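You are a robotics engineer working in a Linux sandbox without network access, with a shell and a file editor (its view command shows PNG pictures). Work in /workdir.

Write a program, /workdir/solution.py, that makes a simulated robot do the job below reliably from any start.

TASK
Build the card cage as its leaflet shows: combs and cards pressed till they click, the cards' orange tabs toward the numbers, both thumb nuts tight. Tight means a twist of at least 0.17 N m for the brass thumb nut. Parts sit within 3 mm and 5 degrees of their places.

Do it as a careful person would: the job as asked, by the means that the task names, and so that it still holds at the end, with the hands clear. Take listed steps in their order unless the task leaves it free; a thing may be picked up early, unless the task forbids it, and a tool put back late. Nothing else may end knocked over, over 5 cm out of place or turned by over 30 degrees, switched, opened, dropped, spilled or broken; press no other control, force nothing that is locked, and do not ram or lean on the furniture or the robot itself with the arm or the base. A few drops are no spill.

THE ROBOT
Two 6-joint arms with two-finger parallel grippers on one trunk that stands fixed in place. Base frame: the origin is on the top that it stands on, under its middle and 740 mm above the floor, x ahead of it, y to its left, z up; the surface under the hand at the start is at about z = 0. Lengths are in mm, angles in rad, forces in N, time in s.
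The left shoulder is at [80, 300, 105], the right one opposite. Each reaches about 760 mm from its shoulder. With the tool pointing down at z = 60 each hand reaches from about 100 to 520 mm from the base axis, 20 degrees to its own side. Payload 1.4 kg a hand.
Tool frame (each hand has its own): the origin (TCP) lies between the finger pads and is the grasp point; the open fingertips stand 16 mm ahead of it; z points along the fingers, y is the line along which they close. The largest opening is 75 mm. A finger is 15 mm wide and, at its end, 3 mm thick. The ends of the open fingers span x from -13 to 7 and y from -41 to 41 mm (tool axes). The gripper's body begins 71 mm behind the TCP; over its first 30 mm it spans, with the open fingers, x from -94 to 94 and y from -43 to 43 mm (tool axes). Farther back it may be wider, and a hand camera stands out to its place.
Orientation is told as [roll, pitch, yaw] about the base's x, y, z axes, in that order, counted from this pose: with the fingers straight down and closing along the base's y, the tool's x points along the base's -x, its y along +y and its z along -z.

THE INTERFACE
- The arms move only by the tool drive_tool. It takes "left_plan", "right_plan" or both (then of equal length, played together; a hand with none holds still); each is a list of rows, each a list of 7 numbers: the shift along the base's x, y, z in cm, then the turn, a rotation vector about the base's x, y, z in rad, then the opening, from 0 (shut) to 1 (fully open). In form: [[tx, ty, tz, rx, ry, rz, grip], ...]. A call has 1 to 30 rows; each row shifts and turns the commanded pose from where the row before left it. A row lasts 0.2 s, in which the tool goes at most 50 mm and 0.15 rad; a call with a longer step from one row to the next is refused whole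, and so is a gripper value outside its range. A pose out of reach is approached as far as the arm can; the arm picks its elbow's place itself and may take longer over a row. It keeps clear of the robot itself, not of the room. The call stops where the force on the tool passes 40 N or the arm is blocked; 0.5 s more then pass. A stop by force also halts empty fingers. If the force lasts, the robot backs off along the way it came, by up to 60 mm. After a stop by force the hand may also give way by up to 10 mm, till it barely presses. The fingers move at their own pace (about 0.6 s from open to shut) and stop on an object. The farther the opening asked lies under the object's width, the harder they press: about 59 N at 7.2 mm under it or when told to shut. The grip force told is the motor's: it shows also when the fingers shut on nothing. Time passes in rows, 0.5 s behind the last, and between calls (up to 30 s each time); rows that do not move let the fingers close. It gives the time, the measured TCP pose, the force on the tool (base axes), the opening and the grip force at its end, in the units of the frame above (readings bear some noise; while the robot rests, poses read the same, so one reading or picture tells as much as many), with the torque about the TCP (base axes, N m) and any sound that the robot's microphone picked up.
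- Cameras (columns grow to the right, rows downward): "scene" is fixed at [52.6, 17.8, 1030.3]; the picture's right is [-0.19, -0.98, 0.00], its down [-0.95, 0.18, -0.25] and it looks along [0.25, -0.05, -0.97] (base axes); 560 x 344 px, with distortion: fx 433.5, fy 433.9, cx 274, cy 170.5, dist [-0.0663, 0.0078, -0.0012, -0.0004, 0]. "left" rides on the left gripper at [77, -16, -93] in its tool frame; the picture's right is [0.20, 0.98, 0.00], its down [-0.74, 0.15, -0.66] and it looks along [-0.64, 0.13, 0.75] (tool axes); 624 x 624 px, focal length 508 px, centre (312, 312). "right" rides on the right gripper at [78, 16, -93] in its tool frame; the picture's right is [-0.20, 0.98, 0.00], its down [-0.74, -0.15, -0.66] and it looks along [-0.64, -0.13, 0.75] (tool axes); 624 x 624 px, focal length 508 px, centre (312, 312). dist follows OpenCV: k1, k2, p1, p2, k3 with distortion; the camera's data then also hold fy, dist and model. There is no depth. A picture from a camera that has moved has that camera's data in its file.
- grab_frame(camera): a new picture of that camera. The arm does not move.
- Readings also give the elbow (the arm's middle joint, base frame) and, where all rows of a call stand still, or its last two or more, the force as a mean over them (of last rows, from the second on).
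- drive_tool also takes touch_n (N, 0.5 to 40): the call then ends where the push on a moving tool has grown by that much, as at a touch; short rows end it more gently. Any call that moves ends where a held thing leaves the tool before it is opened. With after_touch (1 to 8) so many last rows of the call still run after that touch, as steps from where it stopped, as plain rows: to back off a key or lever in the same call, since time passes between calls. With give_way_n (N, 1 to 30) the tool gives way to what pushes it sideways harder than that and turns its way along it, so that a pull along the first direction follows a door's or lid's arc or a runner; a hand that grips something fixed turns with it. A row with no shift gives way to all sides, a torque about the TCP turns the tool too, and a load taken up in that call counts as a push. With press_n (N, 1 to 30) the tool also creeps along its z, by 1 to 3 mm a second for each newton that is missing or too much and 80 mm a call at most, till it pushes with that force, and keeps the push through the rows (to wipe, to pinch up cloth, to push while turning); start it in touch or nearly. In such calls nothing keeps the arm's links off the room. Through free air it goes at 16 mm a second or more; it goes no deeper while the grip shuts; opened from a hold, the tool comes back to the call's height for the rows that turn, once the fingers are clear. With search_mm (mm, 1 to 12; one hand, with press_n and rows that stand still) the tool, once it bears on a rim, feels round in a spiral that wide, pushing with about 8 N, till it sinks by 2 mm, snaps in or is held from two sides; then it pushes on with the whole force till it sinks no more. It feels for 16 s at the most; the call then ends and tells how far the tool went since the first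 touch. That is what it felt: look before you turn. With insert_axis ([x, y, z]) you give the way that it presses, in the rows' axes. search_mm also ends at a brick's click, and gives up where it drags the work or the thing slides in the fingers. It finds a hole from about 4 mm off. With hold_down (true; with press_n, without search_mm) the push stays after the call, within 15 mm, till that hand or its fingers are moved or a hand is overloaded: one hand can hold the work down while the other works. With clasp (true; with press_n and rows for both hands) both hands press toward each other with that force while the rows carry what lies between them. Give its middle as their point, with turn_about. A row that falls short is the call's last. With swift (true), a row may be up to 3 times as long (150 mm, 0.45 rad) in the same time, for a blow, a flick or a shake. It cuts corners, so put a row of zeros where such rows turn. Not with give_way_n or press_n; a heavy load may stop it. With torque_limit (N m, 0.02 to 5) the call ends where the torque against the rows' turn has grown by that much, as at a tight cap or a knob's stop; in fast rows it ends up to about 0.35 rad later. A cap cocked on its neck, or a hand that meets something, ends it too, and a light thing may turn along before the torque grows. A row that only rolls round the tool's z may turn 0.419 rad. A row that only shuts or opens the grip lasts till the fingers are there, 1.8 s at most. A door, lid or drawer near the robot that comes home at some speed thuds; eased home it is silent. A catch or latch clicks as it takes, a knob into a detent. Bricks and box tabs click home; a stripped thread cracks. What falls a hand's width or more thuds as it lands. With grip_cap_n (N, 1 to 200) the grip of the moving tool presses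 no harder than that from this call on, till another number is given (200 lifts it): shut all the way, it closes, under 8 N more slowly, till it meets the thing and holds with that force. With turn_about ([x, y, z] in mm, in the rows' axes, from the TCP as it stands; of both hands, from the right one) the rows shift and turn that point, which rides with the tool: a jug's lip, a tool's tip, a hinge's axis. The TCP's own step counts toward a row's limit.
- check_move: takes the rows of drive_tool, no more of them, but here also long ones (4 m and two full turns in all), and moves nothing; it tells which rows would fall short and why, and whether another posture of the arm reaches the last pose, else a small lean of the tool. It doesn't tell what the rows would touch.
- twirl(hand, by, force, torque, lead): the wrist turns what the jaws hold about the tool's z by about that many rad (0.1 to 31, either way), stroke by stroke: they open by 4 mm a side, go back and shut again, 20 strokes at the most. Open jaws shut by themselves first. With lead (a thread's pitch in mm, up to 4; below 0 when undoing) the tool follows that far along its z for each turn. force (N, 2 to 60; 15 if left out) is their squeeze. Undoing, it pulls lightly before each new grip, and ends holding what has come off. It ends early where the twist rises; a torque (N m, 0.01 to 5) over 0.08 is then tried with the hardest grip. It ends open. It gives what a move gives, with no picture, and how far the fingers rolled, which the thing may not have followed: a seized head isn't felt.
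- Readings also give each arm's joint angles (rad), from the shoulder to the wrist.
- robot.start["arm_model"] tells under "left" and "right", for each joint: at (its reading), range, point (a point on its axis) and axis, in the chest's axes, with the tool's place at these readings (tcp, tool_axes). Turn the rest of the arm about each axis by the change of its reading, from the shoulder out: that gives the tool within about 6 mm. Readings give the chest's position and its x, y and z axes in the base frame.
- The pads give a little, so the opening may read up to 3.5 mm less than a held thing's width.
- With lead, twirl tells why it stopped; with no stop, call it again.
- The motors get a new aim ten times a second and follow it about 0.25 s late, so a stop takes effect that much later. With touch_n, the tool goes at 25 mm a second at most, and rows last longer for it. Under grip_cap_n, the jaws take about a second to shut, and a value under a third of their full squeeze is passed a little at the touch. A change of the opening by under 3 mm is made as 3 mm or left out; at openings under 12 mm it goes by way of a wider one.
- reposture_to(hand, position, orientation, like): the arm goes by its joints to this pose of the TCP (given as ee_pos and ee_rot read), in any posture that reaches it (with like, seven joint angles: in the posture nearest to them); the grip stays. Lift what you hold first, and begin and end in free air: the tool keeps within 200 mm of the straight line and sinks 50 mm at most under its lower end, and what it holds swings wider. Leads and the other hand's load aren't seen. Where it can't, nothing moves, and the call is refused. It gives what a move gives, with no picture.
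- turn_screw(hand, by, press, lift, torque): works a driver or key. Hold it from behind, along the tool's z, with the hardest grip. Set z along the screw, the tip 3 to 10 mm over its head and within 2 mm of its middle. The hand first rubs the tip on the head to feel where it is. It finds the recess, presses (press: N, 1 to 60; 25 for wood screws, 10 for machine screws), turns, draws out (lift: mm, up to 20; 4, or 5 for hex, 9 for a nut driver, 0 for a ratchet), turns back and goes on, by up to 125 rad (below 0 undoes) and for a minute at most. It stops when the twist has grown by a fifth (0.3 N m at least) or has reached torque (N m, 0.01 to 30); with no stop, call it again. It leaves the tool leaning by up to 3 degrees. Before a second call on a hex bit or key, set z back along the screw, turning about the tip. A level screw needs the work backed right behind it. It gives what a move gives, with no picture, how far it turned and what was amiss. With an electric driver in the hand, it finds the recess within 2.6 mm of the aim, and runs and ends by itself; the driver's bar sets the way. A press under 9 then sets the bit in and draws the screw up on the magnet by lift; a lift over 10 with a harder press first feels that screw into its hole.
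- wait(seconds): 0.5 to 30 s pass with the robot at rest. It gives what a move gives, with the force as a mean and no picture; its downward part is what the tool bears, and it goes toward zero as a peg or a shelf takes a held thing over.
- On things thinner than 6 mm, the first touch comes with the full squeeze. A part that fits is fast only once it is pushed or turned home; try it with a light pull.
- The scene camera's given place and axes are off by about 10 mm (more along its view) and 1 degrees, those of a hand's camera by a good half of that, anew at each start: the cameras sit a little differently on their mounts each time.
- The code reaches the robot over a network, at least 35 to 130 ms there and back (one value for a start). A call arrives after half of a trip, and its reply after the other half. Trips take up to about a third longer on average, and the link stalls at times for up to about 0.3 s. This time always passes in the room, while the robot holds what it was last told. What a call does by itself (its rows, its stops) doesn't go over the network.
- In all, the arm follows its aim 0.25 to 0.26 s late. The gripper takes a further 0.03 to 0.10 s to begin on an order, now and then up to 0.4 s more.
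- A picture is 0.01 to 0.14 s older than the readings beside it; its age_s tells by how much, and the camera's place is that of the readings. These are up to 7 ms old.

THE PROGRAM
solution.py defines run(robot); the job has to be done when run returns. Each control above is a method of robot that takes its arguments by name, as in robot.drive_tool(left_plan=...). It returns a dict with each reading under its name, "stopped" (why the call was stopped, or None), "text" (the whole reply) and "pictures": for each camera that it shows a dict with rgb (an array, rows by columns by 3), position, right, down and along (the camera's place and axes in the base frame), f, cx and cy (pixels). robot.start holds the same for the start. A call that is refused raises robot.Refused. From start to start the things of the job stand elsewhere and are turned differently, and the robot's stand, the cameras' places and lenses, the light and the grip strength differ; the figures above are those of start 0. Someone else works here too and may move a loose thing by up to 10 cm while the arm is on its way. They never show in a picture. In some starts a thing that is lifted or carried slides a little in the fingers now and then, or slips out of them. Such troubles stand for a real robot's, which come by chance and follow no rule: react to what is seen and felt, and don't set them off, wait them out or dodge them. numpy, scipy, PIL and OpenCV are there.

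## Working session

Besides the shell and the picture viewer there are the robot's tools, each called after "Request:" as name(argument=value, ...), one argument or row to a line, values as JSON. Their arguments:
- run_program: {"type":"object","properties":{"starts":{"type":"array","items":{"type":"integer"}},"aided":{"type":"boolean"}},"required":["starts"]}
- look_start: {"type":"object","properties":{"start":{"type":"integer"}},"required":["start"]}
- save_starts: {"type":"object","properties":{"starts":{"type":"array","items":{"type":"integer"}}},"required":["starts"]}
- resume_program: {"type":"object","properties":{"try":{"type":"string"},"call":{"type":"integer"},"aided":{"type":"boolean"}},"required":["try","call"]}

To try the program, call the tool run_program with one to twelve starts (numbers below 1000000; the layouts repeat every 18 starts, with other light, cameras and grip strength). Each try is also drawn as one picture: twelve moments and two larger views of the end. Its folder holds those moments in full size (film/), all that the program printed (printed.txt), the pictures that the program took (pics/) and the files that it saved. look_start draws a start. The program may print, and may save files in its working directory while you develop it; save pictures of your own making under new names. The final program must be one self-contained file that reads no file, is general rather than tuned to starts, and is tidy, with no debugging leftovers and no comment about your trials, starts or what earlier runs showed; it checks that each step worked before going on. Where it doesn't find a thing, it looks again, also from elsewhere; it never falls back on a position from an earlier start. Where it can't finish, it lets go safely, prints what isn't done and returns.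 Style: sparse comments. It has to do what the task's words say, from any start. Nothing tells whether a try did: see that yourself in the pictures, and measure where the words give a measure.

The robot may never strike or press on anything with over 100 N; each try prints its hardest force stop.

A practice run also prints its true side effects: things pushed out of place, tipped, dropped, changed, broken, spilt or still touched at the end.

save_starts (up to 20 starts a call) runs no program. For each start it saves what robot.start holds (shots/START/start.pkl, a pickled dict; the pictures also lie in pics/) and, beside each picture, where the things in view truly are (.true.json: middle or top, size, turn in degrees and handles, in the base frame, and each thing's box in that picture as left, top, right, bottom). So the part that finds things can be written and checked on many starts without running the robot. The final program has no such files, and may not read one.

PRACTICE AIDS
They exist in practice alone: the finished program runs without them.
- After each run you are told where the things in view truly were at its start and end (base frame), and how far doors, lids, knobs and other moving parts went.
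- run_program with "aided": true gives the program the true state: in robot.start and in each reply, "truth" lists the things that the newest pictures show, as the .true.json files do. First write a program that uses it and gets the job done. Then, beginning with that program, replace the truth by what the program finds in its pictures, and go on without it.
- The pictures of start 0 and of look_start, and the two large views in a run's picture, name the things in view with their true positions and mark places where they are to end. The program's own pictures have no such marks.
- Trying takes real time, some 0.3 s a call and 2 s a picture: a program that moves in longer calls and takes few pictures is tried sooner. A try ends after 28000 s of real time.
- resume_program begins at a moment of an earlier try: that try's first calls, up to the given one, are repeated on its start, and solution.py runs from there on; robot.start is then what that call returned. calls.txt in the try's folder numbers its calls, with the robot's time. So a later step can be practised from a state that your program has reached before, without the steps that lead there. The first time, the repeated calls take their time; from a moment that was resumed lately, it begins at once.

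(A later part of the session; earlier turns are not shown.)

```bash
cd /workdir; cat lib/k_plan.py lib/i_kinds.py
```

```text
# ---------------------------------------------------------------- planning holds

# An arm with its tool's pose G in a part's frame. The fingers open by `spare` beyond the part's width, and come
# in at G @ askew where they cannot come in squarely.
Hold = collections.namedtuple('Hold', 'cost arm G width spare askew', defaults=[np.eye(4)])
Way = collections.namedtuple('Way', 'cost first meeting last')
APPROACH, LIFT, HAND_OVER = 45, 40, 3.
EDGEWISE = 50  # a wider grip holds a card by its edges
FINGERTIP = np.array([.5, 0, 16])
TILTS = [np.eye(3), Ry(.35), Ry(-.35), Rx(.3), Rx(-.3)]
PAD = box(np.linspace(-5, 6, 6), [0], np.arange(18.5, 4, -1))


def back(tool, by):
    return moved(tool, -by * tool[:3, 2])


def lean(tool):
    return np.arccos(np.clip(-tool[2, 2], -1, 1))


def ease(arm, poses, least=.03):
    """The cost and the postures of some tool poses; None if one is out of reach."""
    qs = []
    for M in poses:
        qs.append(arm.solve(M))
        if leeway(qs[-1]) < least:
            return None
    return .03 / (min(map(leeway, qs)) + .02) + .1 * qs[0][5] ** 2 + .3 * qs[0][4] ** 2, qs


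def tightness(room):
    return 4 / max(room, .1) ** 1.2


def room_for(arm, part, qs, width):
    return arm.clearance(qs, width, ignore=[part], other=(PARK[arm.other.side], 75))[:, 0].min()


def best_hold(arm, part, M, grasp, rise, spares, askew=np.eye(4)):
    """The best way for an arm to hold a part at M by a grasp, under any of the part's likenesses; or None."""
    options, best = [], None
    for like in part.kind.likes:
        tool = M @ like @ grasp.G @ askew
        if tool[2, 2] < -.3 and (way := ease(arm, [tool, moved(tool, rise * UP), back(tool, APPROACH)])):
            options.append((*way, like @ grasp.G))
    for cost, qs, G in sorted(options, key=first):
        for spare in spares:
            if best and best.cost <= cost + tightness(spare / 2 + 1):
                break
            balls = carried(M @ G @ askew, hand_balls(grasp.width + spare))
            if (balls[:, 2] - balls[:, 3]).min() > .2 and room_for(arm, part, qs[:1], grasp.width + spare) > 1:
                room = room_for(arm, part, [*qs, (qs[0] + qs[2]) / 2], grasp.width + spare)
                room = min(room, *(room_for(arm, part, qs[:1], grasp.width + k * spare) + 2 for k in (0, .5)))
                total = cost + tightness(min(room, spare / 2 + 1))
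                if room > 1 and (not best or total < best.cost):
                    best = Hold(total, arm, G, grasp.width, spare, askew)
    return best and best._replace(cost=best.cost + grasp.cost)


def stand_of(cell, part):
    return next((thing for thing in cell.things if thing.name == 'stand' and norm(gap(thing.M, part.M)[:3]) < 10), None)


def rise(cell, part):
    """How far a part has to be lifted to be free."""
    x, y, z = np.abs(at(inv(cell.cage.M), part.M[:3, 3]))
    pinned = part.kind is PILLARS and x < 5 and abs(y - STUD_Y) < 5
    return max(LIFT, (STUD_TOP + 12 - z) * pinned)


def bite(shape, G, width):
    """How far both pads reach over the faces that they are to hold."""
    reaches = []
    for side in (Y, -Y):
        touch, foul = (shape.contains(at(G, PAD + side * (width / 2 + beyond))) for beyond in (-.6, 1.5))
        if foul.any() or not touch.any() or abs(PAD[touch, 0].mean() - FINGERTIP[0]) > 3:
            return -np.inf
        reaches.append(FINGERTIP[2] - PAD[touch, 2].min())
    return min(reaches)


def improvised(part):
    """Grasps varied at random, each with a skew; the soundest first."""
    bases, options = [*part.kind.grasps, *part.kind.makeshifts], []
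    for k in RNG.integers(len(bases), size=12000 // len(part.kind.likes)):
        cost, G, width = bases[k]
        slide, pitch, skew = RNG.normal(0, (9, .3, .3))
        G = G @ T(p=[slide, 0, -RNG.uniform(0, 10)]) @ pivot(Ry(pitch), FINGERTIP)
        askew = pivot(Rx(skew), np.array([0, -np.sign(skew) * width / 2, 13]))
        if abs(skew) < .7 and any((part.M @ like @ G @ askew)[2, 2] < -.3 for like in part.kind.likes):
            reach = bite(part.shape, G, width) + 6 * (width > EDGEWISE)
            cost += 1.5 * pitch ** 2 + 5 * skew ** 2 + 6 * ramp(reach, 10, 3) ** 2 + RNG.random() * (.2 + part.misses)
            if reach > 4:
                options.append((Grasp(cost, G @ askew, width), np.eye(4)) if width > EDGEWISE else (Grasp(cost, G, width), askew))
    return sorted(options, key=lambda option: option[0].cost)


def ways_to_take(cell, part, improvise=True):
    """Holds by which a part can be picked up, the best first."""
    def holds(grasp, askew=np.eye(4)):
        spares = [spare for spare in (24, 14, 11, 8) if 25 * abs(askew[2, 1]) + 5 < spare < 75 - grasp.width]
        return filter(None, (best_hold(arm, part, part.M, grasp, height, spares, askew) for arm in cell.arms))

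    options, height, loose = list(part.kind.grasps), rise(cell, part), not stand_of(cell, part)
    if loose:
        options += part.kind.makeshifts
        options += [grasp for grasp in part.kind.skims if at(part.M @ grasp.G, box([0], (-30, 30), [16]))[:, 2].max() < 8]
    ways = [hold for grasp in options for hold in holds(grasp)]
    if loose and improvise and min(map(first, ways), default=np.inf) > 2.5 - part.misses:
        ways = [hold._replace(cost=hold.cost + part.misses * RNG.random()) for hold in ways]
        for grasp, askew in improvised(part):
            if len(ways) < 20 or grasp.cost < sorted(map(first, ways))[10]:
                ways += holds(grasp, askew)
    return sorted(ways, key=first)[:60]


def paths_out(cell, part):
    """Paths, as shifts, along which a fallen part can slide to roomy places; the most promising first."""
    steps = np.arange(-32, 33) * 8.
    shifts = box(steps, steps, [0])
    points = at(part.M, np.vstack([part.shape.balls[::3, :3], part.shape.skin[0][::3]]))
    loose = [thing for thing in cell.things if thing.kind is NUTS and not thing.done]
    boxes, nuts = cell.boxes([part, *loose]), [(nut.M @ M, half) for nut in loose if nut is not part for M, half in NUT.bulk]

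    def rooms(points, boxes):
        return np.array([box_distances(np.c_[point + shifts, np.full(len(shifts), 3)], boxes) for point in points])

    def rubs(boxes):
        room = rooms(points + 4 * UP, boxes)
        return np.maximum(np.minimum(room[:, [len(shifts) // 2]], 0) - room - .5, 0).max(0)

    room = rooms(np.minimum(points, [np.inf, np.inf, 4]), boxes + nuts).min(0)
    toll = 1 + 6 * rubs(boxes) + (.4 * rubs(nuts) if nuts else 0) + ramp(room, 15, 0)
    toll += sum(40 * ramp(norm((part.centre + shifts - snag)[:, :2]), 16, 8) for snag in part.snags)
    links = cKDTree(shifts).sparse_distance_matrix(cKDTree(shifts), 12).tocsr().multiply(toll * RNG.uniform(.8, 1.2, len(toll)))
    costs, before = dijkstra(links, indices=len(shifts) // 2, return_predecessors=True)
    costs += 600 * ramp(room, 4, -4) - 5 * np.minimum(room, 30) + 1e4 * (norm(shifts) < 20)
    costs += 600 * ramp(rooms([part.centre * (1, 1, 0) + 130 * UP], boxes)[0], 70, 30)
    reach = norm(np.abs(part.centre + shifts)[:, :2] - (80, 300))
    costs += 5 * np.maximum(np.abs(reach - 310) - 90, 0)
    for _ in range(50):
        path = [costs.argmin()]
        costs[norm(shifts - shifts[path[0]]) < 20] = np.inf
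        for _ in range(100):
            path += [before[path[-1]]] * int(before[path[-1]] >= 0)
        yield shifts[path[::-1]]


def way_to_drag(cell, part):
    """An arm and the tool poses through which its shut fingers, pressed on a part, draw it into the open; or None."""
    def promise(path):
        M, flat = part.M, min((rest @ like for rest in part.kind.lies for like in part.kind.likes),
                              key=lambda N: -N[2, :3] @ part.M[2, :3])
        flat = T(Rz(gap(M, flat)[5])) @ flat
        part.M = moved(flat, (part.centre + path[-1] - at(flat, part.shape.middle)) * (1, 1, 0))
        cost, part.M = min(map(first, ways_to_take(cell, part, False)), default=9), M
        return cost < 3

    paths, starts, options = list(paths_out(cell, part)), [], []
    path = next(filter(promise, paths), paths[0])
    spots = part.centre + .85 * (at(part.M, RNG.permutation(part.shape.skin[0])[:20]) - part.centre)
    for spot in spots + 200 * UP:
        drop, covered = (cast(things, spot, -UP[None])[0][0] for things in ([(part.shape, part.M)], cell.scenery(part)))
        for arm, turn, tilt in itertools.product(cell.arms * int(drop < covered), turns(8), TILTS):
            tool = T(Rz(turn) @ DOWN @ tilt, spot - (drop - 3) * UP) @ T(p=-FINGERTIP)
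            if (way := ease(arm, [tool, moved(tool, LIFT * UP)])) and (room := room_for(arm, part, way[1], 0)) > 1:
                cost = way[0] + lean(tool) + tightness(room) + .02 * norm((spot - part.centre)[:2]) / (1 + len(part.snags))
                starts.append((cost + .3 * len(part.snags) * RNG.random(), arm, tool))
    for cost, arm, tool in sorted(starts, key=first)[:80]:
        def free(M):
            way = ease(arm, [M, moved(M, LIFT * UP)])
            return way and room_for(arm, part, way[1], 0) > 1

        tools = list(itertools.takewhile(free, (moved(tool, shift) for shift in path)))
        options += [(cost - 8 * len(tools) / len(path), arm, tools)] * (len(tools) > 2)
        if len(tools) == len(path):
            break
    return min(options, key=first)[1:] if options else None


@functools.cache
def meeting_poses(side):
    places = RNG.uniform((170, -150, 150), (340, 150, 320), (8000, 3))
    return [M for M in map(T, Rotation.random(8000, RNG).as_matrix(), places) if leeway(ik(side, M)) > .12]


def meeting(part, giver, taker):
    """A posture of the giver in which the other arm can take a part over, and that arm's hold; or None."""
    def hand(hold, G, away):
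        return carried(back(G, away), hand_balls(hold.width + 20))

    def apart(G, stages):
        return min(ball_distance(hand(giver, giver.G, a), hand(taker, G, b)) for a, b in stages)

    options = [(apart(G, [(0, 0)]), G) for G in (like @ taker.G for like in part.kind.likes)]
    for room, G in sorted(options, key=first, reverse=True)[:2]:
        if room < 7 or apart(G, [(0, 20), (0, APPROACH), (20, 0), (APPROACH, 0)]) < 7:
            continue
        step = inv(giver.G) @ G
        ranked = [(min(leeway(ik(giver.arm.side, M)), leeway(ik(taker.arm.side, M @ step))), M)
                  for M in meeting_poses(giver.arm.side)]
        for _, M in sorted(ranked, key=first, reverse=True)[:15]:
            mine, theirs = (ease(hold.arm, [N, back(N, APPROACH)], .1) for hold, N in ((giver, M), (taker, M @ step)))
            if not mine or not theirs:
                continue
            a, b = mine[1][0], theirs[1][0]
            alone = giver.arm.clearance(mine[1], giver.width, (part.shape, giver.G), [part], (PARK[taker.arm.side], 75))
            rooms = [taker.arm.clearance(theirs[1], taker.width + 20, None, [part], (a, giver.width), 60).min(),
                     giver.arm.clearance(mine[1], giver.width + 20, None, [part], (b, taker.width), 60).min()]
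            if alone.min() > 20 and min(rooms) > 6:
                return a, taker._replace(G=G, spare=20)
    return None


def first_holds(cell, part):
    arm = cell.holder(part)
    return [arm.hold._replace(cost=0, G=arm.G)] if arm else ways_to_take(cell, part)


def plan(cell, part, starts, goal):
    """The cheapest way of a part from one of some holds to a pose, with at most two hand-overs; or None."""
    def ending(arm, grasp):
        return best_hold(arm, part, goal, grasp, part.kind.stages[0][0] + 10, (12, 7))

    def met(a, b):
        key = a.arm, id(a.G), id(b.G)
        if key not in known:
            known[key] = meeting(part, a, b)
        return known[key]

    known = {}
    ways = [(a.cost + b.cost, [a, b]) for a in starts if (b := ending(a.arm, Grasp(0, a.G, a.width)))]
    if starts and min(map(first, ways), default=np.inf) > HAND_OVER + starts[0].cost:
        ends = sorted(filter(None, (ending(arm, grasp) for arm in cell.arms for grasp in part.kind.grasps)), key=first)
        ways += [(a.cost + HAND_OVER + b.cost, [a, b, b]) for a in starts for b in ends if a.arm is not b.arm]
        for arm in cell.arms:
            ways += [(a.cost + 2 * HAND_OVER + grasp.cost + b.cost, [a, Hold(0, arm.other, *grasp[1:], 20), b, b])
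                     for a in [a for a in starts if a.arm is arm][:12] for grasp in part.kind.grasps
                     for b in [b for b in ends if b.arm is arm][:12]]
    for cost, holds in sorted(ways, key=first):
        if all(met(a, b) for a, b in zip(holds[:-2], holds[1:])):
            return Way(cost, holds[0], met(*holds[:2]) if len(holds) > 2 else None, holds[-1])
    return None


def free_places(cell, part, rests):
    """Poses for a part that rests on the bare table in one of some ways, the roomiest and handiest first."""
    boxes = cell.boxes([part])
    poses = [T(Rz(turn), spot) @ rest for spot in box(np.arange(160, 350, 20), np.arange(-300, 200, 20), [0])
             for rest in rests for turn in ([0] if part.kind is NUTS else turns(4))]
    rooms = [box_distances(carried(M, part.shape.balls[::3]), boxes).min() for M in poses]
    ranked = [(.1 * norm(M[:2, 3] - (270, -100)) - min(room, 45), M) for M, room in zip(poses, rooms) if room > 12]
    return [M for _, M in sorted(ranked, key=first)[:60]]


def hemmed_in(cell, part):
    """Whether a part would be hard to pick up beside the built cage."""
    things = cell.things
    cell.things = [thing for thing in things if thing.kind in (None, TRAYS, RESTS, NUTS)]
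    cell.things += [Thing(name, shape, cell.cage.M @ seat) for name, shape, kind, seat in STEPS if kind is not NUTS]
    cost = min(map(first, ways_to_take(cell, part)), default=np.inf)
    cell.things = things
    return cost


def turning_holds(cell, nut):
    """The holds, all round a nut on its stud, through which one arm can best turn it clockwise."""
    options = []
    for arm, grasp in itertools.product(cell.arms, NUTS.grasps):
        holds = []
        for turn in -turns(48):
            G = T(Rz(turn)) @ grasp.G
            way = ease(arm, [nut.M @ G, moved(nut.M @ G, 8 * UP), back(nut.M @ G, 25)], .07)
            free = way and room_for(arm, nut, way[1][:1], grasp.width + 12) > 2
            holds.append(Hold(way[0] + grasp.cost, arm, G, grasp.width, 12) if free else None)
        for k, n in itertools.product(range(48), (4, 6, 8, 11, 14, 17)):
            run = (holds + holds)[k:k + n]
            if all(run) and ease(arm, [back(nut.M @ run[0].G, APPROACH)]):
                options.append((np.mean([hold.cost for hold in run]) + 10 / n, run))
    if not options:
        raise Trouble('no arm can turn it')
    return min(options, key=first)[1]


# ---------------------------------------------------------------- kinds of parts

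X, Y = np.eye(3)[:2]
Grasp = collections.namedtuple('Grasp', 'cost G width')


def grasps(width, points, closings, approach, pitches, cost=0., depth=16):
    """Tool poses in a part's frame: each point lies `depth` ahead of the TCP, with the tool pitched about it."""
    found = []
    for (k, point), closing, pitch in itertools.product(enumerate(points), closings, pitches):
        R = np.array([np.cross(closing, approach), closing, approach]).T @ Ry(pitch)
        G = T(R, point - depth * R[:, 2] - 6.5 * abs(np.sin(pitch)) * approach * (depth > 15))
        found.append(Grasp(cost + .1 * k + 2 * (pitch - pitches[0]) ** 2, G, width))
    return found


def edge_grasps(depth):
    """Grasps of a card by its upper and lower edge, with the fingertips reaching so far past its plane."""
    return [grasp for s in (1, -1) for width, places in ((63, (-4, -20, 12)), (55.7, (33, -37))) for grasp in
            grasps(width, box(places, [s * depth], [63 - width / 2]), [UP, -UP], s * Y, (0, -.15, .15, -.35), .8)]


def turns(n, span=2 * PI):
    return np.arange(n) * span / n


def likes(n, height=None):
    """The moves that take a part into itself: n turns, and turning it over if its height is given."""
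    upright = [T(Rz(a)) for a in turns(n)]
    return upright + [M @ T(Rx(PI), [0, 0, height]) for M in upright if height]


@dataclasses.dataclass(eq=False)
class Kind:
    """What the parts of one kind share. Heights count from the seat."""
    rests: list  # ways to rest at the start: pose and turns
    doubt: np.ndarray = dataclasses.field(default_factory=lambda: spread([4, 4, 1.], [.015, .015, .05]))
    stand: Shape = None
    lies: list = ()  # steady poses on the bare table
    likes: list = None
    grasps: list = None
    makeshifts: list = ()  # grasps only for picking it up after a fall
    skims: list = ()  # grasps only for picking it off the bare table
    stages: tuple = ()  # heights at which it is lined up, and how closely
    caught: float = 0.  # below this height it is on its way into the seat
    seated: float = 2.2  # below this height it has arrived
    play: float = 3.  # farther beside its seat than this, it stands on the rim
    points: tuple = ((0, 0, 0),)  # what has to meet the cage
    clicks: bool = False


PITCHES = (-.2, -.35, -.05, -.5, .12, -.65, .3, -.8)
FEW = (-.2, -.5, .12, -.75)
COMB_ON_SIDE = T(Ry(PI / 2), [-17.6, 0, 6])
COMBS = Kind(
    [(T(), turns(60, PI)), (COMB_ON_SIDE, turns(120))], lies=[T(), COMB_ON_SIDE], likes=likes(2),
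    grasps=grasps(12, box([0], (0, 14, -14, 42, -42), [18]), [X], -UP, PITCHES)
    + grasps(35.2, box([-4.4], (14, -14, 42, -42, 70, -70, 91, -91), [17.6]), [UP, -UP], -X, FEW)
    + grasps(12, box([0], (42, -42, 14, -14, 70, -70), [16]), [X], UP, FEW, .3),
    makeshifts=grasps(12, box([0], (70, -70, 91, -91), [22]), [X], -UP, FEW, .5),
    stages=((15, 1.2),), caught=7, seated=3, points=((0, PIN_Y, 0), (0, -PIN_Y, 0)), clicks=True)
CARD_KIND = Kind(
    [(T(p=[0, 0, 5]), turns(48))], stand=HOLDER, lies=[T(Rx(PI / 2), [0, 31, 4]), T(Rx(-PI / 2), [0, -31, 2])],
    likes=likes(1),
    grasps=grasps(1.6, box((-2, -14, 12, 26), [0], [45]), [Y, -Y], -UP, PITCHES)
    + grasps(1.6, box([31], [0], (30, 42)), [Y, -Y], -X, FEW, .5),
    makeshifts=grasps(1.6, box([-31], [0], (38, 24)), [Y, -Y], X, FEW, .5)
    + grasps(1.6, box((-4, -20, 12), [0], [12]), [Y, -Y], UP, FEW, .5) + edge_grasps(5),
    skims=edge_grasps(-1),
    stages=((27, 1.5), (10, 1.)), caught=7.5, seated=3, play=1.5, points=((-40, 0, 7), (40, 0, 7)), clicks=True)
PILLARS = Kind(
    [(T(p=[0, 0, 4]), [0])], stand=PEG, lies=[T()], likes=likes(24, 68.3),
    grasps=grasps(15, box([0], [0], (42, 52, 30)), [Y], -UP, (-.5, -.7, -.9, -1.1), depth=8)
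    + grasps(15, box([-5.7], [0], (34, 50, 18)), [Y], -X, (-.2, -.5, .2, .5), .5),
    stages=((90, 1.),), caught=79)
BARS = Kind(
    [(T(p=[0, 0, 6]), turns(60, PI))], spread([4, 4, 4.], [.1, .1, .04]), lies=[T()], likes=likes(2),
    grasps=grasps(20, box([0], (14, -14, 42, -42), [1.6]), [X], -UP, PITCHES)
    + grasps(20, box([0], (42, -42, 70, -70), [6.6]), [X], UP, FEW, .3),
    makeshifts=grasps(20, box([0], (70, -70, 100, -100), [1.6]), [X], -UP, FEW, .5)
    + grasps(8.2, box([-4], (14, -14, 42, -42, 70, -70), [4.1]), [UP, -UP], -X, FEW, .5),
    stages=((22, 1.2),), caught=12, seated=2.5, points=((0, STUD_Y, 0), (0, -STUD_Y, 0)))
NUTS = Kind(
    [(T(), [0])], lies=[T()], likes=likes(24), grasps=grasps(24.8, box([0], [0], [3]), [Y], -UP, (*PITCHES, .45, .6)),
    makeshifts=grasps(24.8, box([0], [0], [11]), [Y], UP, FEW) + grasps(24.8, box([-7], [0], [8.5]), [Y], -X, (0, -.5, .5)),
    stages=((13.5, 1.),), caught=7.5, seated=7.5)
TRAYS, RESTS = Kind([(T(), turns(9, PI / 2))]), Kind([(T(), turns(12, PI))])

# The leaflet's steps: name, shape, kind and seat.
STEPS = ([('comb', COMB, COMBS, T(p=[x, 0, 0])) for x in (PIN_X, -PIN_X)]
         + [(name + ' card', CARD[name], CARD_KIND, T(p=[0, (3 - k) * PITCH, 5.9])) for k, name in enumerate(CARDS)]
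         + [('pillar', PILLAR, PILLARS, T(p=[0, y, 0])) for y in (STUD_Y, -STUD_Y)]
         + [('bar', BAR, BARS, T(p=[0, 0, 68.3]))]
         + [('nut', NUT, NUTS, T(p=[0, y, 76.5])) for y in (STUD_Y, -STUD_Y)])
```

```bash
cd /workdir; cat lib/h_cell.py lib/g_arm.py
```

```text
# ---------------------------------------------------------------- the work cell

FRAME, PART = slice(0, 6), slice(6, 12)
PARK = {side: np.array([.1 * sign, -.4, .35, 1.2, 0, 0]) for side, sign in SIGN.items()}


def block(x, y, z):
    V = box(x, y, z)
    return T(p=V.mean(0)), np.ptp(V, axis=0) / 2


class Cell:
    """The robot and what it knows of the room.

    A Kalman filter joins the errors of the cage's pose, of the pose of the part in work, and of both arms.
    """

    def __init__(self, robot):
        self.robot, self.things, self.cage, self.part = robot, [Thing('trunk', TRUNK, T())], None, None
        arm = np.r_[np.full(6, .03), 8, 8, 3, np.full(3, .6), np.full(3, .003), PLAY]
        self.state, self.cov = np.zeros(54), np.diag(np.r_[np.ones(12), arm, arm] ** 2)
        self.arms = [Arm(self, side, 12 + 21 * k) for k, side in enumerate(SIGN)]
        self.unseen = [block((130, 900), (-900, 900), (0, 85)), block((370, 900), (-900, 900), (0, 275)),
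                       block((600, 900), (-900, 900), (0, 1500)), block((-900, 900), (-900, -420), (0, 1500))]

    def boxes(self, ignore=()):
        return self.unseen + [(thing.M @ M, half) for thing in self.things if thing not in ignore
                              for M, half in thing.shape.bulk]

    def scenery(self, *ignore):
        return [(thing.shape, thing.M) for thing in self.things if thing not in ignore]

    def add(self, thing):
        self.things.append(thing)
        return thing

    def forget(self, which, cov, keep=0.):
        self.state[which] *= keep
        self.cov[which] *= keep
        self.cov[:, which] *= keep
        self.cov[which, which] += (1 - keep ** 2) * cov

    def fix_frame(self):
        """From now on everything is told relative to where the cage is taken to be."""
        self.cov -= self.cov[:, FRAME] @ np.linalg.solve(self.cov[FRAME, FRAME] + spread(.01, 1e-5), self.cov[FRAME])

    def focus(self, part, cov):
        """Makes a part the one in work; its spread is along the tool's axes if it is held."""
        self.part = part
        self.forget(PART, cov)

    def listen(self, reply):
        if self.part and 'snap' in str(reply.get('heard')):
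            self.part.clicked = True

    def holder(self, thing):
        return next((arm for arm in self.arms if arm.held is thing), None)

    def where(self, thing, state):
        arm = self.holder(thing)
        if arm:
            return arm.pose(arm.q, state) @ nudge(T(), state[PART]) @ inv(arm.G)
        return nudge(thing.M, state[FRAME if thing is self.cage else PART])

    def sight(self, view, thing, share=.5, least=12):
        """Fits the cage or the part in work in an arm's newest view, and refines the state."""
        def seen(state):
            return gap(view.C @ inv(view.arm.camera(view.q, state)) @ self.where(thing, state), thing.M)

        view.C = view.arm.camera(view.q)
        H = np.array([seen(self.state + 1e-4 * e) / 1e-4 for e in np.eye(len(self.state))]).T
        S = H @ self.cov @ H.T + spread(.2, .001)
        fit = search(thing.shape, thing.M, S, view, self.scenery(thing))
        d = gap(fit.M, thing.M)
        if fit.share < share or fit.found < least or d @ np.linalg.solve(S, d) > 45:
            return None
        gain = self.cov @ H.T @ np.linalg.inv(S)
        self.state, self.cov = self.state + gain @ d, self.cov - gain @ (S - fit.cov) @ gain.T
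        for each in filter(None, (self.cage, self.part)):
            each.M = self.where(each, self.state)
            arm = self.holder(each)
            if arm:
                arm.G = inv(each.M) @ arm.tool
        self.state[:12] = 0
        view.C, view.covers[:5] = view.arm.camera(view.q), view.arm.covers()
        return fit

    def observe(self, arm):
        """A new view, in which the cage corrects the arm."""
        view = arm.look()
        view.anchor = self.cage.M if self.cage and self.sight(view, self.cage, least=30) else None
        return view

    def shown(self, C, points, scenery):
        """Which points a camera at C would see."""
        local = at(inv(C), points)
        far, _ = cast(scenery, C[:3, 3], unit(points - C[:3, 3]))
        return (np.abs(local[:, :2]).max(1) < .58 * local[:, 2]) & (far > norm(local) - 3)

    def viewpoints(self, arm, points, distance, prefer, ignore=(), passing=()):
        """The best free postures from which an arm's camera sees some points, clear of postures of the other arm."""
        target, options, best = points.mean(0), [], []
        cases = [(arm.width, (q, arm.other.width)) for q in (arm.other.q, *passing)] + [(0, None)]
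        for turn, steep, roll, far in itertools.product(
                np.arange(16) * PI / 8, (.55, .8, 1.05, 1.3), np.arange(-3, 4) * .45, (1, 1.3, 1.7, 2.2)):
            R = Rz(turn) @ Ry(steep) @ [[0, 0, 1], [1, 0, 0], [0, 1, 0]] @ Rz(roll)
            C = T(R @ Rx(-.26), target - R[:, 2] * distance * far)
            q = ik(arm.side, C @ inv(arm.mount))
            if leeway(q) > .03:
                options.append((prefer(C, q) + far - 1 + .5 * abs(steep - 1) + .12 * norm(q - arm.q), C))
        scenery = self.scenery(arm.held, *ignore) + arm.other.covers() + [(CAMERA, arm.other.tool)]
        for cost, C in sorted(options, key=first):
            if len(best) == 3 and cost > best[-1][0]:
                break
            q = arm.solve(C @ inv(arm.mount))
            if leeway(q) > .05 and all(arm.clearance([q], width, arm.load, other=other).min() > 28 for width, other in cases):
                shown = self.shown(C, points, scenery + hand_covers(arm.pose(q), arm.width))
                best = sorted(best + [(cost + 4 * (1 - shown.mean()), q)] * int(shown.any()), key=first)[:3]
        return [q for _, q in best]

    def aim(self, arm, points, distance, prefer, **options):
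        """Moves an arm's camera to where it sees some points; tells whether it could."""
        for q in self.viewpoints(arm, points, distance, prefer, **options):
            with contextlib.suppress(NoWay):
                arm.move(q)
                return True
        return False

    def glance(self, arm, points, distance, earlier=(), **options):
        """A view of some points, from another side than the earlier views if that can be had; or None."""
        middle = points.mean(0)

        def alike(C, q):
            return sum(max(0, 1 - norm(unit(middle - view.eye) - unit(middle - C[:3, 3])) / .5)
                       * (1 + max(0, 1 - norm(view.q - q))) for view in earlier)

        if not arm.other.held:
            arm.other.park()
        return self.observe(arm) if self.aim(arm, points, distance, alike, **options) else None

    def scan(self, low, high, times, views):
        """Adds views till each spot of a patch of the table, or of the low things on it, has been seen so many times."""
        columns = box(*(np.arange(a + 20, b, 40) for a, b in zip(low, high)), np.arange(5, 120, 15))
        solid = [(thing.M @ M, half) for thing in self.things for M, half in thing.shape.bulk]
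        taken = (box_distances(np.c_[columns, np.zeros(len(columns))], solid) < 4).reshape(-1, 8)
        top = (taken * np.arange(1, 9)).max(1)
        points = columns.reshape(-1, 8, 3)[top < 8, top[top < 8]]
        points = points[np.isinf([cast(self.scenery(), p, UP[None])[0][0] for p in points])]
        near = norm(points[:, None] - points) < 150

        def covered(view):
            return self.shown(view.C, points, self.scenery() + view.covers) & (norm(points - view.eye) < 480)

        need = times - sum(map(covered, views), np.zeros(len(points)))
        for arm in sorted(self.arms, key=lambda arm: -norm(arm.q - PARK[arm.side])):
            while (wanted := (need > 0) & (points[:, 1] * SIGN[arm.side] > -20)).any():
                group = near[np.argmax((near @ (need * wanted)) * wanted)] & wanted
                earlier = [view for view in views if self.shown(view.C, points[group], []).mean() > .5]
                need[group] -= .5
                if view := self.glance(arm, points[group], 280, earlier):
                    views.append(view)
                    need -= covered(view) * np.where(group, .5, 1)
        return views


# ---------------------------------------------------------------- arms

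def box_distances(balls, boxes):
    """For each ball (x, y, z, radius), how far it stays from the nearest of some boxes (pose, half sizes)."""
    axes = np.stack([inv(M)[:3] for M, _ in boxes], 1).reshape(-1, 4).astype(np.float32)
    half = np.array([h for _, h in boxes], np.float32).T[..., None]
    points = np.c_[balls[:, :3], np.ones(len(balls))].astype(np.float32)
    out = np.abs(axes @ points.T).reshape(3, len(boxes), -1) - half
    return (np.sqrt((np.maximum(out, 0) ** 2).sum(0)) + np.minimum(out.max(0), 0)).min(0) - balls[:, 3]


def ball_distance(A, B):
    return (norm(A[:, None, :3] - B[:, :3]) - A[:, None, 3] - B[:, 3]).min()


def carried(M, balls):
    return np.c_[at(M, balls[:, :3]), balls[:, 3]]


def between(A, B, n):
    """n poses along the straight way from A to B, ending with B."""
    return [nudge(A, gap(B, A) * (k + 1) / n) for k in range(n)]


def wander(ends, free, tries):
    """Grows random trees of postures from two ends till they meet; gives the way between them, or None."""
    trees = [[[q]] for q in ends]
    for k in range(tries):
        tree, rest = trees[k % 2], trees[1 - k % 2]
        aim = np.clip(ends[RNG.integers(2)] + RNG.normal(0, .55, 6) + [0, -.25, 0, 0, 0, 0], LOW + .08, HIGH - .08)
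        branch = min(tree, key=lambda way: norm(way[-1] - aim))
        aim = branch[-1] + unit(aim - branch[-1]) * min(norm(aim - branch[-1]), RNG.uniform(.1, .9))
        if free(branch[-1], aim):
            tree.append(branch + [aim])
            nearest = min(rest, key=lambda way: norm(way[-1] - aim))
            if free(aim, nearest[-1]):
                way = (tree[-1] + nearest[::-1])[::1 - k % 2 * 2]
                for i in range(len(way) - 2, 0, -1):
                    if free(way[i - 1], way[i + 1]):
                        del way[i]
                return way
    return None


PLAY = np.r_[np.full(3, 1.), np.full(3, .003)]
STIFFNESS = np.array([110., 150, 110, 13, 9, 9])


class Arm:
    """One arm. Its true pose is its read pose, corrected by what the cameras have shown.

    Its share of the cell's state holds the offsets of its joints, its base and its camera, and its passing play.
    """

    def __init__(self, cell, side, index):
        self.cell, self.side = cell, side
        self.errors, self.slack = slice(index, index + 21), slice(index + 15, index + 21)
        self.held, self.G, self.hold, self.grip, self.q = None, None, None, 1., None
        self.read(cell.robot.start)
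        self.told_mount = inv(self.reading) @ camera_pose(cell.robot.start['pictures'][side])
        self.mount = self.told_mount
        self.white = np.full(3, 120.)

    def read(self, reply):
        roll, pitch, yaw = reply[self.side + '_ee_rot']
        self.width = reply[self.side + '_grip_width']
        self.force, self.torque = (np.array(reply[self.side + key]) for key in ('_contact_force', '_wrist_torque'))
        reading = T(Rz(yaw) @ Ry(pitch) @ Rx(roll) @ DOWN, reply[self.side + '_ee_pos'])
        q = ik(self.side, reading)
        way = 0 if self.q is None else norm(q - self.q)
        if way > .004:
            self.cell.forget(self.slack, np.diag(PLAY ** 2), .85 * np.exp(-way / .5))
        self.reading, self.q = reading, q
        if self.held:
            self.held.M = self.tool @ inv(self.G)

    def pose(self, q, state=None):
        x = (self.cell.state if state is None else state)[self.errors]
        return nudge(moved(fk(self.side, q + x[:6]), x[6:9]), x[15:])

    def camera(self, q, state=None):
        x = (self.cell.state if state is None else state)[self.errors]
        return self.pose(q, state) @ nudge(self.mount, x[9:15])

    def solve(self, M):
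        x = self.cell.state[self.errors]
        return ik(self.side, moved(nudge(M, -x[15:]), -x[6:9])) - x[:6]

    @property
    def tool(self):
        return self.pose(self.q)

    @property
    def other(self):
        return next(arm for arm in self.cell.arms if arm is not self)

    def covers(self):
        """The solids of this arm, as far as they hide things from its own camera."""
        x = self.cell.state[self.errors]
        shoulder, elbow, root, _, swivel = chain(self.side, self.q + x[:6])[0] + x[6:9]
        return hand_covers(self.tool, self.width) + [link_cover(shoulder, elbow), link_cover(root, swivel)]

    def balls(self, q, width):
        """Balls that enclose the upper arm, the rest of the links, and the hand."""
        x = self.cell.state[self.errors]
        (shoulder, elbow, root, wrist, swivel), tool = chain(self.side, q + x[:6])
        motor = swivel + 50 * Rz(q[0]) @ Ry(q[1:4].sum()) @ UP
        upper = np.c_[np.linspace(shoulder, elbow, 6) + x[6:9], np.full(6, 46)]
        fore = np.c_[np.vstack([np.linspace(root, wrist, 5), swivel, motor]) + x[6:9], [58, 52, 50, 50, 54, 46, 46]]
        return upper, fore, carried(moved(tool, x[6:9] + x[15:18]), hand_balls(width))

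    def clearance(self, qs, width=None, load=None, ignore=(), other=None, floor=0):
        """How far each posture stays from all things, and from a floor; `load` is a held shape with its grasp."""
        width = self.width if width is None else width
        boxes = self.cell.boxes([self.held, *ignore])
        theirs = np.vstack(self.other.balls(*(other or (self.other.q, self.other.width))))
        result = []
        for q in qs:
            upper, fore, hand = self.balls(q, width)
            if load:
                hand = np.vstack([hand, carried(self.pose(q) @ inv(load[1]), load[0].balls)])
            mine = np.vstack([upper[2:], fore, hand])
            near = theirs[norm(theirs[:, :3] - hand[0, :3]) < 330]
            room = min(box_distances(mine, boxes).min(), ball_distance(hand, upper), ball_distance(mine[:11], theirs),
                       ball_distance(hand, near) if len(near) else np.inf)
            result.append((room, (mine[:, 2] - mine[:, 3]).min() - floor))
        return np.array(result).reshape(-1, 2)

    @property
    def load(self):
        return self.held and (self.held.shape, self.G)

    # ---- moving

    def call(self, control, **arguments):
        reply = getattr(self.cell.robot, control)(**arguments)
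        for arm in self.cell.arms:
            arm.read(reply)
        self.cell.listen(reply)
        return reply

    def play(self, qs, rest=0, free=False, **options):
        """Goes through postures, one a row, as steps from where the arm is read; `free` if nothing is to stop it."""
        poses = [self.reading] + [fk(self.side, q) for q in qs]
        rows = [[*(d[:3] / 10), *d[3:], self.grip] for d in map(gap, poses[1:], poses)] + [[0] * 6 + [self.grip]] * rest
        for k in range(0, len(rows), 30):
            reply = self.call('drive_tool', **{self.side + '_plan': np.array(rows[k:k + 30], float).tolist()}, **options)
            if 'would meet' in reply['text']:
                raise Trouble('the arm comes too close to the robot')
            if reply['stopped'] and free:
                raise Trouble('stopped on the way: %s' % reply['stopped'])
            if reply['stopped']:
                break
        return reply

    def glide(self, M, step=8., **options):
        """Goes along a straight line."""
        d = gap(M, self.tool)
        qs = [self.solve(N) for N in between(self.tool, M, int(max(norm(d[:3]) / step, norm(d[3:]) / .08)) + 1)]
        if min(map(leeway, qs)) < -.03:
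            raise Trouble('out of reach')
        return self.play([np.clip(q, LOW + .005, HIGH - .005) for q in qs], **options)

    def push(self, force, point):
        """A step toward pressing straight down on a point with a force, free of side loads."""
        J = np.array([gap(fk(self.side, self.q + 1e-5 * e), self.reading) for e in np.eye(6)])
        missing = np.r_[force * UP - self.force, np.cross(point - self.tool[:3, 3], UP) * force / 1000 - self.torque]
        step = -.5 * (J * [100, 100, 100, 1e5, 1e5, 1e5]) @ missing / STIFFNESS
        return self.play([self.q + step * k / 3 for k in (1, 2, 3)], rest=3)

    def settle(self, M, within=.7, points=((0, 0, 0),), tries=4):
        """Corrects the pose till some points that ride with the tool are close enough to their places."""
        for _ in range(tries):
            if norm((at(M, points) - at(self.tool, points)) * [1, 1, .5]).max() < within:
                break
            self.glide(M)

    def open(self, width):
        grip = float(np.clip(width / 75, 0, 1))
        if grip != self.grip:
            self.grip = grip
            self.play([], rest=1)

    def shut(self, force=200):
        self.grip = 0.
        self.play([], rest=1, grip_cap_n=force)

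    def sweep(self, a, b, step):
        """Postures from a to b, about `step` mm apart."""
        n = int(np.abs(b - a) @ [480, 450, 350, 260, 200, 170] * .7 / step) + 1
        return list(np.linspace(a, b, n + 1)[1:])

    def route(self, goal):
        """Corner postures of a short, low way to a goal that keeps well off everything between its ends."""
        ends = np.array([self.q, goal])
        margins = self.clearance(ends, load=self.load, floor=55) - 1.5
        tips = np.array([self.pose(q)[:3, 3] for q in ends])

        def free(a, b):
            qs = self.sweep(a, b, 12)
            if min(map(leeway, qs)) < min(0, leeway(ends[0])):
                return False
            for some in (qs[2::5], qs):
                away = norm(np.array([self.pose(q)[:3, 3] for q in some]).reshape(-1, 1, 3) - tips)
                need = np.minimum(want, (margins + want * away[..., None] / (120, 70)).min(1))
                if (self.clearance(some, load=self.load, floor=55) < need).any():
                    return False
            return True

        detours = [[self.solve(moved(self.pose(q), [-retreat, 0, tips[:, 2].max() + rise - tip[2]])) for q, tip in zip(ends, tips)]
                   for rise, retreat in sorted(itertools.product((10, 35, 60, 90), (0, 50, 110)), key=sum) if self.held]
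        detours += [ends + by * np.array([0, -1, .3, .5, 0, 0]) for by in (.15, .3, .55)]
        ways = [ends] + [[ends[0], *np.clip(corners, LOW + .05, HIGH - .05), goal] for corners in detours]
        for want, tries in ((30, 0), (23, 500), (14, 500)):
            way = next((way for way in ways if all(map(free, way, way[1:]))), None)
            if way is not None or (way := wander(ends, free, tries)):
                return way
        raise NoWay('no free way')

    def move(self, goal):
        """Goes to a posture through free air."""
        for _ in range(3):
            way = self.route(goal)
            fine = np.array([way[0]] + [q for a, b in zip(way, way[1:]) for q in self.sweep(a, b, 4)])
            poses = [fk(self.side, q) for q in fine]
            steps = [max(norm(d[:3]) / 38, norm(d[3:]) / .125) for d in map(gap, poses[1:], poses)]
            length = np.r_[0, np.cumsum(steps)]
            rows = np.arange(int(length[-1] + 2.5), 0, -1)
            pace = np.minimum(1, np.minimum(rows - 1, rows[::-1]) / 2.5 + .3)
            marks = np.cumsum(pace) / pace.sum() * length[-1]
            self.play(np.array([np.interp(marks, length, joint) for joint in fine.T]).T, free=True)
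            if norm(self.q - goal) < .15:
                return
        raise Trouble('the arm does not get there')

    def park(self):
        if norm(self.q - PARK[self.side]) > .1:
            self.move(PARK[self.side])

    # ---- looking

    def look(self):
        reply = self.cell.robot.grab_frame(camera=self.side)
        picture = reply['pictures'][self.side]
        self.cell.listen(reply)
        view = View(picture, self.camera(self.q), self.white, self.covers() + self.other.covers() + [(CAMERA, self.other.tool)])
        view.arm, view.q = self, self.q
        return view

    def find_mount(self, pictures):
        """Where the camera sits on the hand, from the outline of the open fingers."""
        shape, views = finger_outline(75), [View(picture, self.told_mount, self.white) for picture in pictures]
        starts = [moved(slid(T(), shape, views[0], s), depth * self.told_mount[:3, 2])
                  for s in shifts(shape, T(), views[0], [], 56, 2) for depth in (0, -8, 8)]
        fits = [Fit(shape, T(), spread(6, .008), views[:1], reach=(20, 14, 9, 5), start=M) for M in starts]
        fit = Fit(shape, T(), spread(6, .008), views, reach=(5, 3), start=max(fits, key=lambda fit: fit.found).M)
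        if fit.share > .55:
            self.mount = inv(fit.M) @ self.told_mount
        else:
            self.cell.forget(slice(self.errors.start + 9, self.slack.start), spread(5, .008))
```

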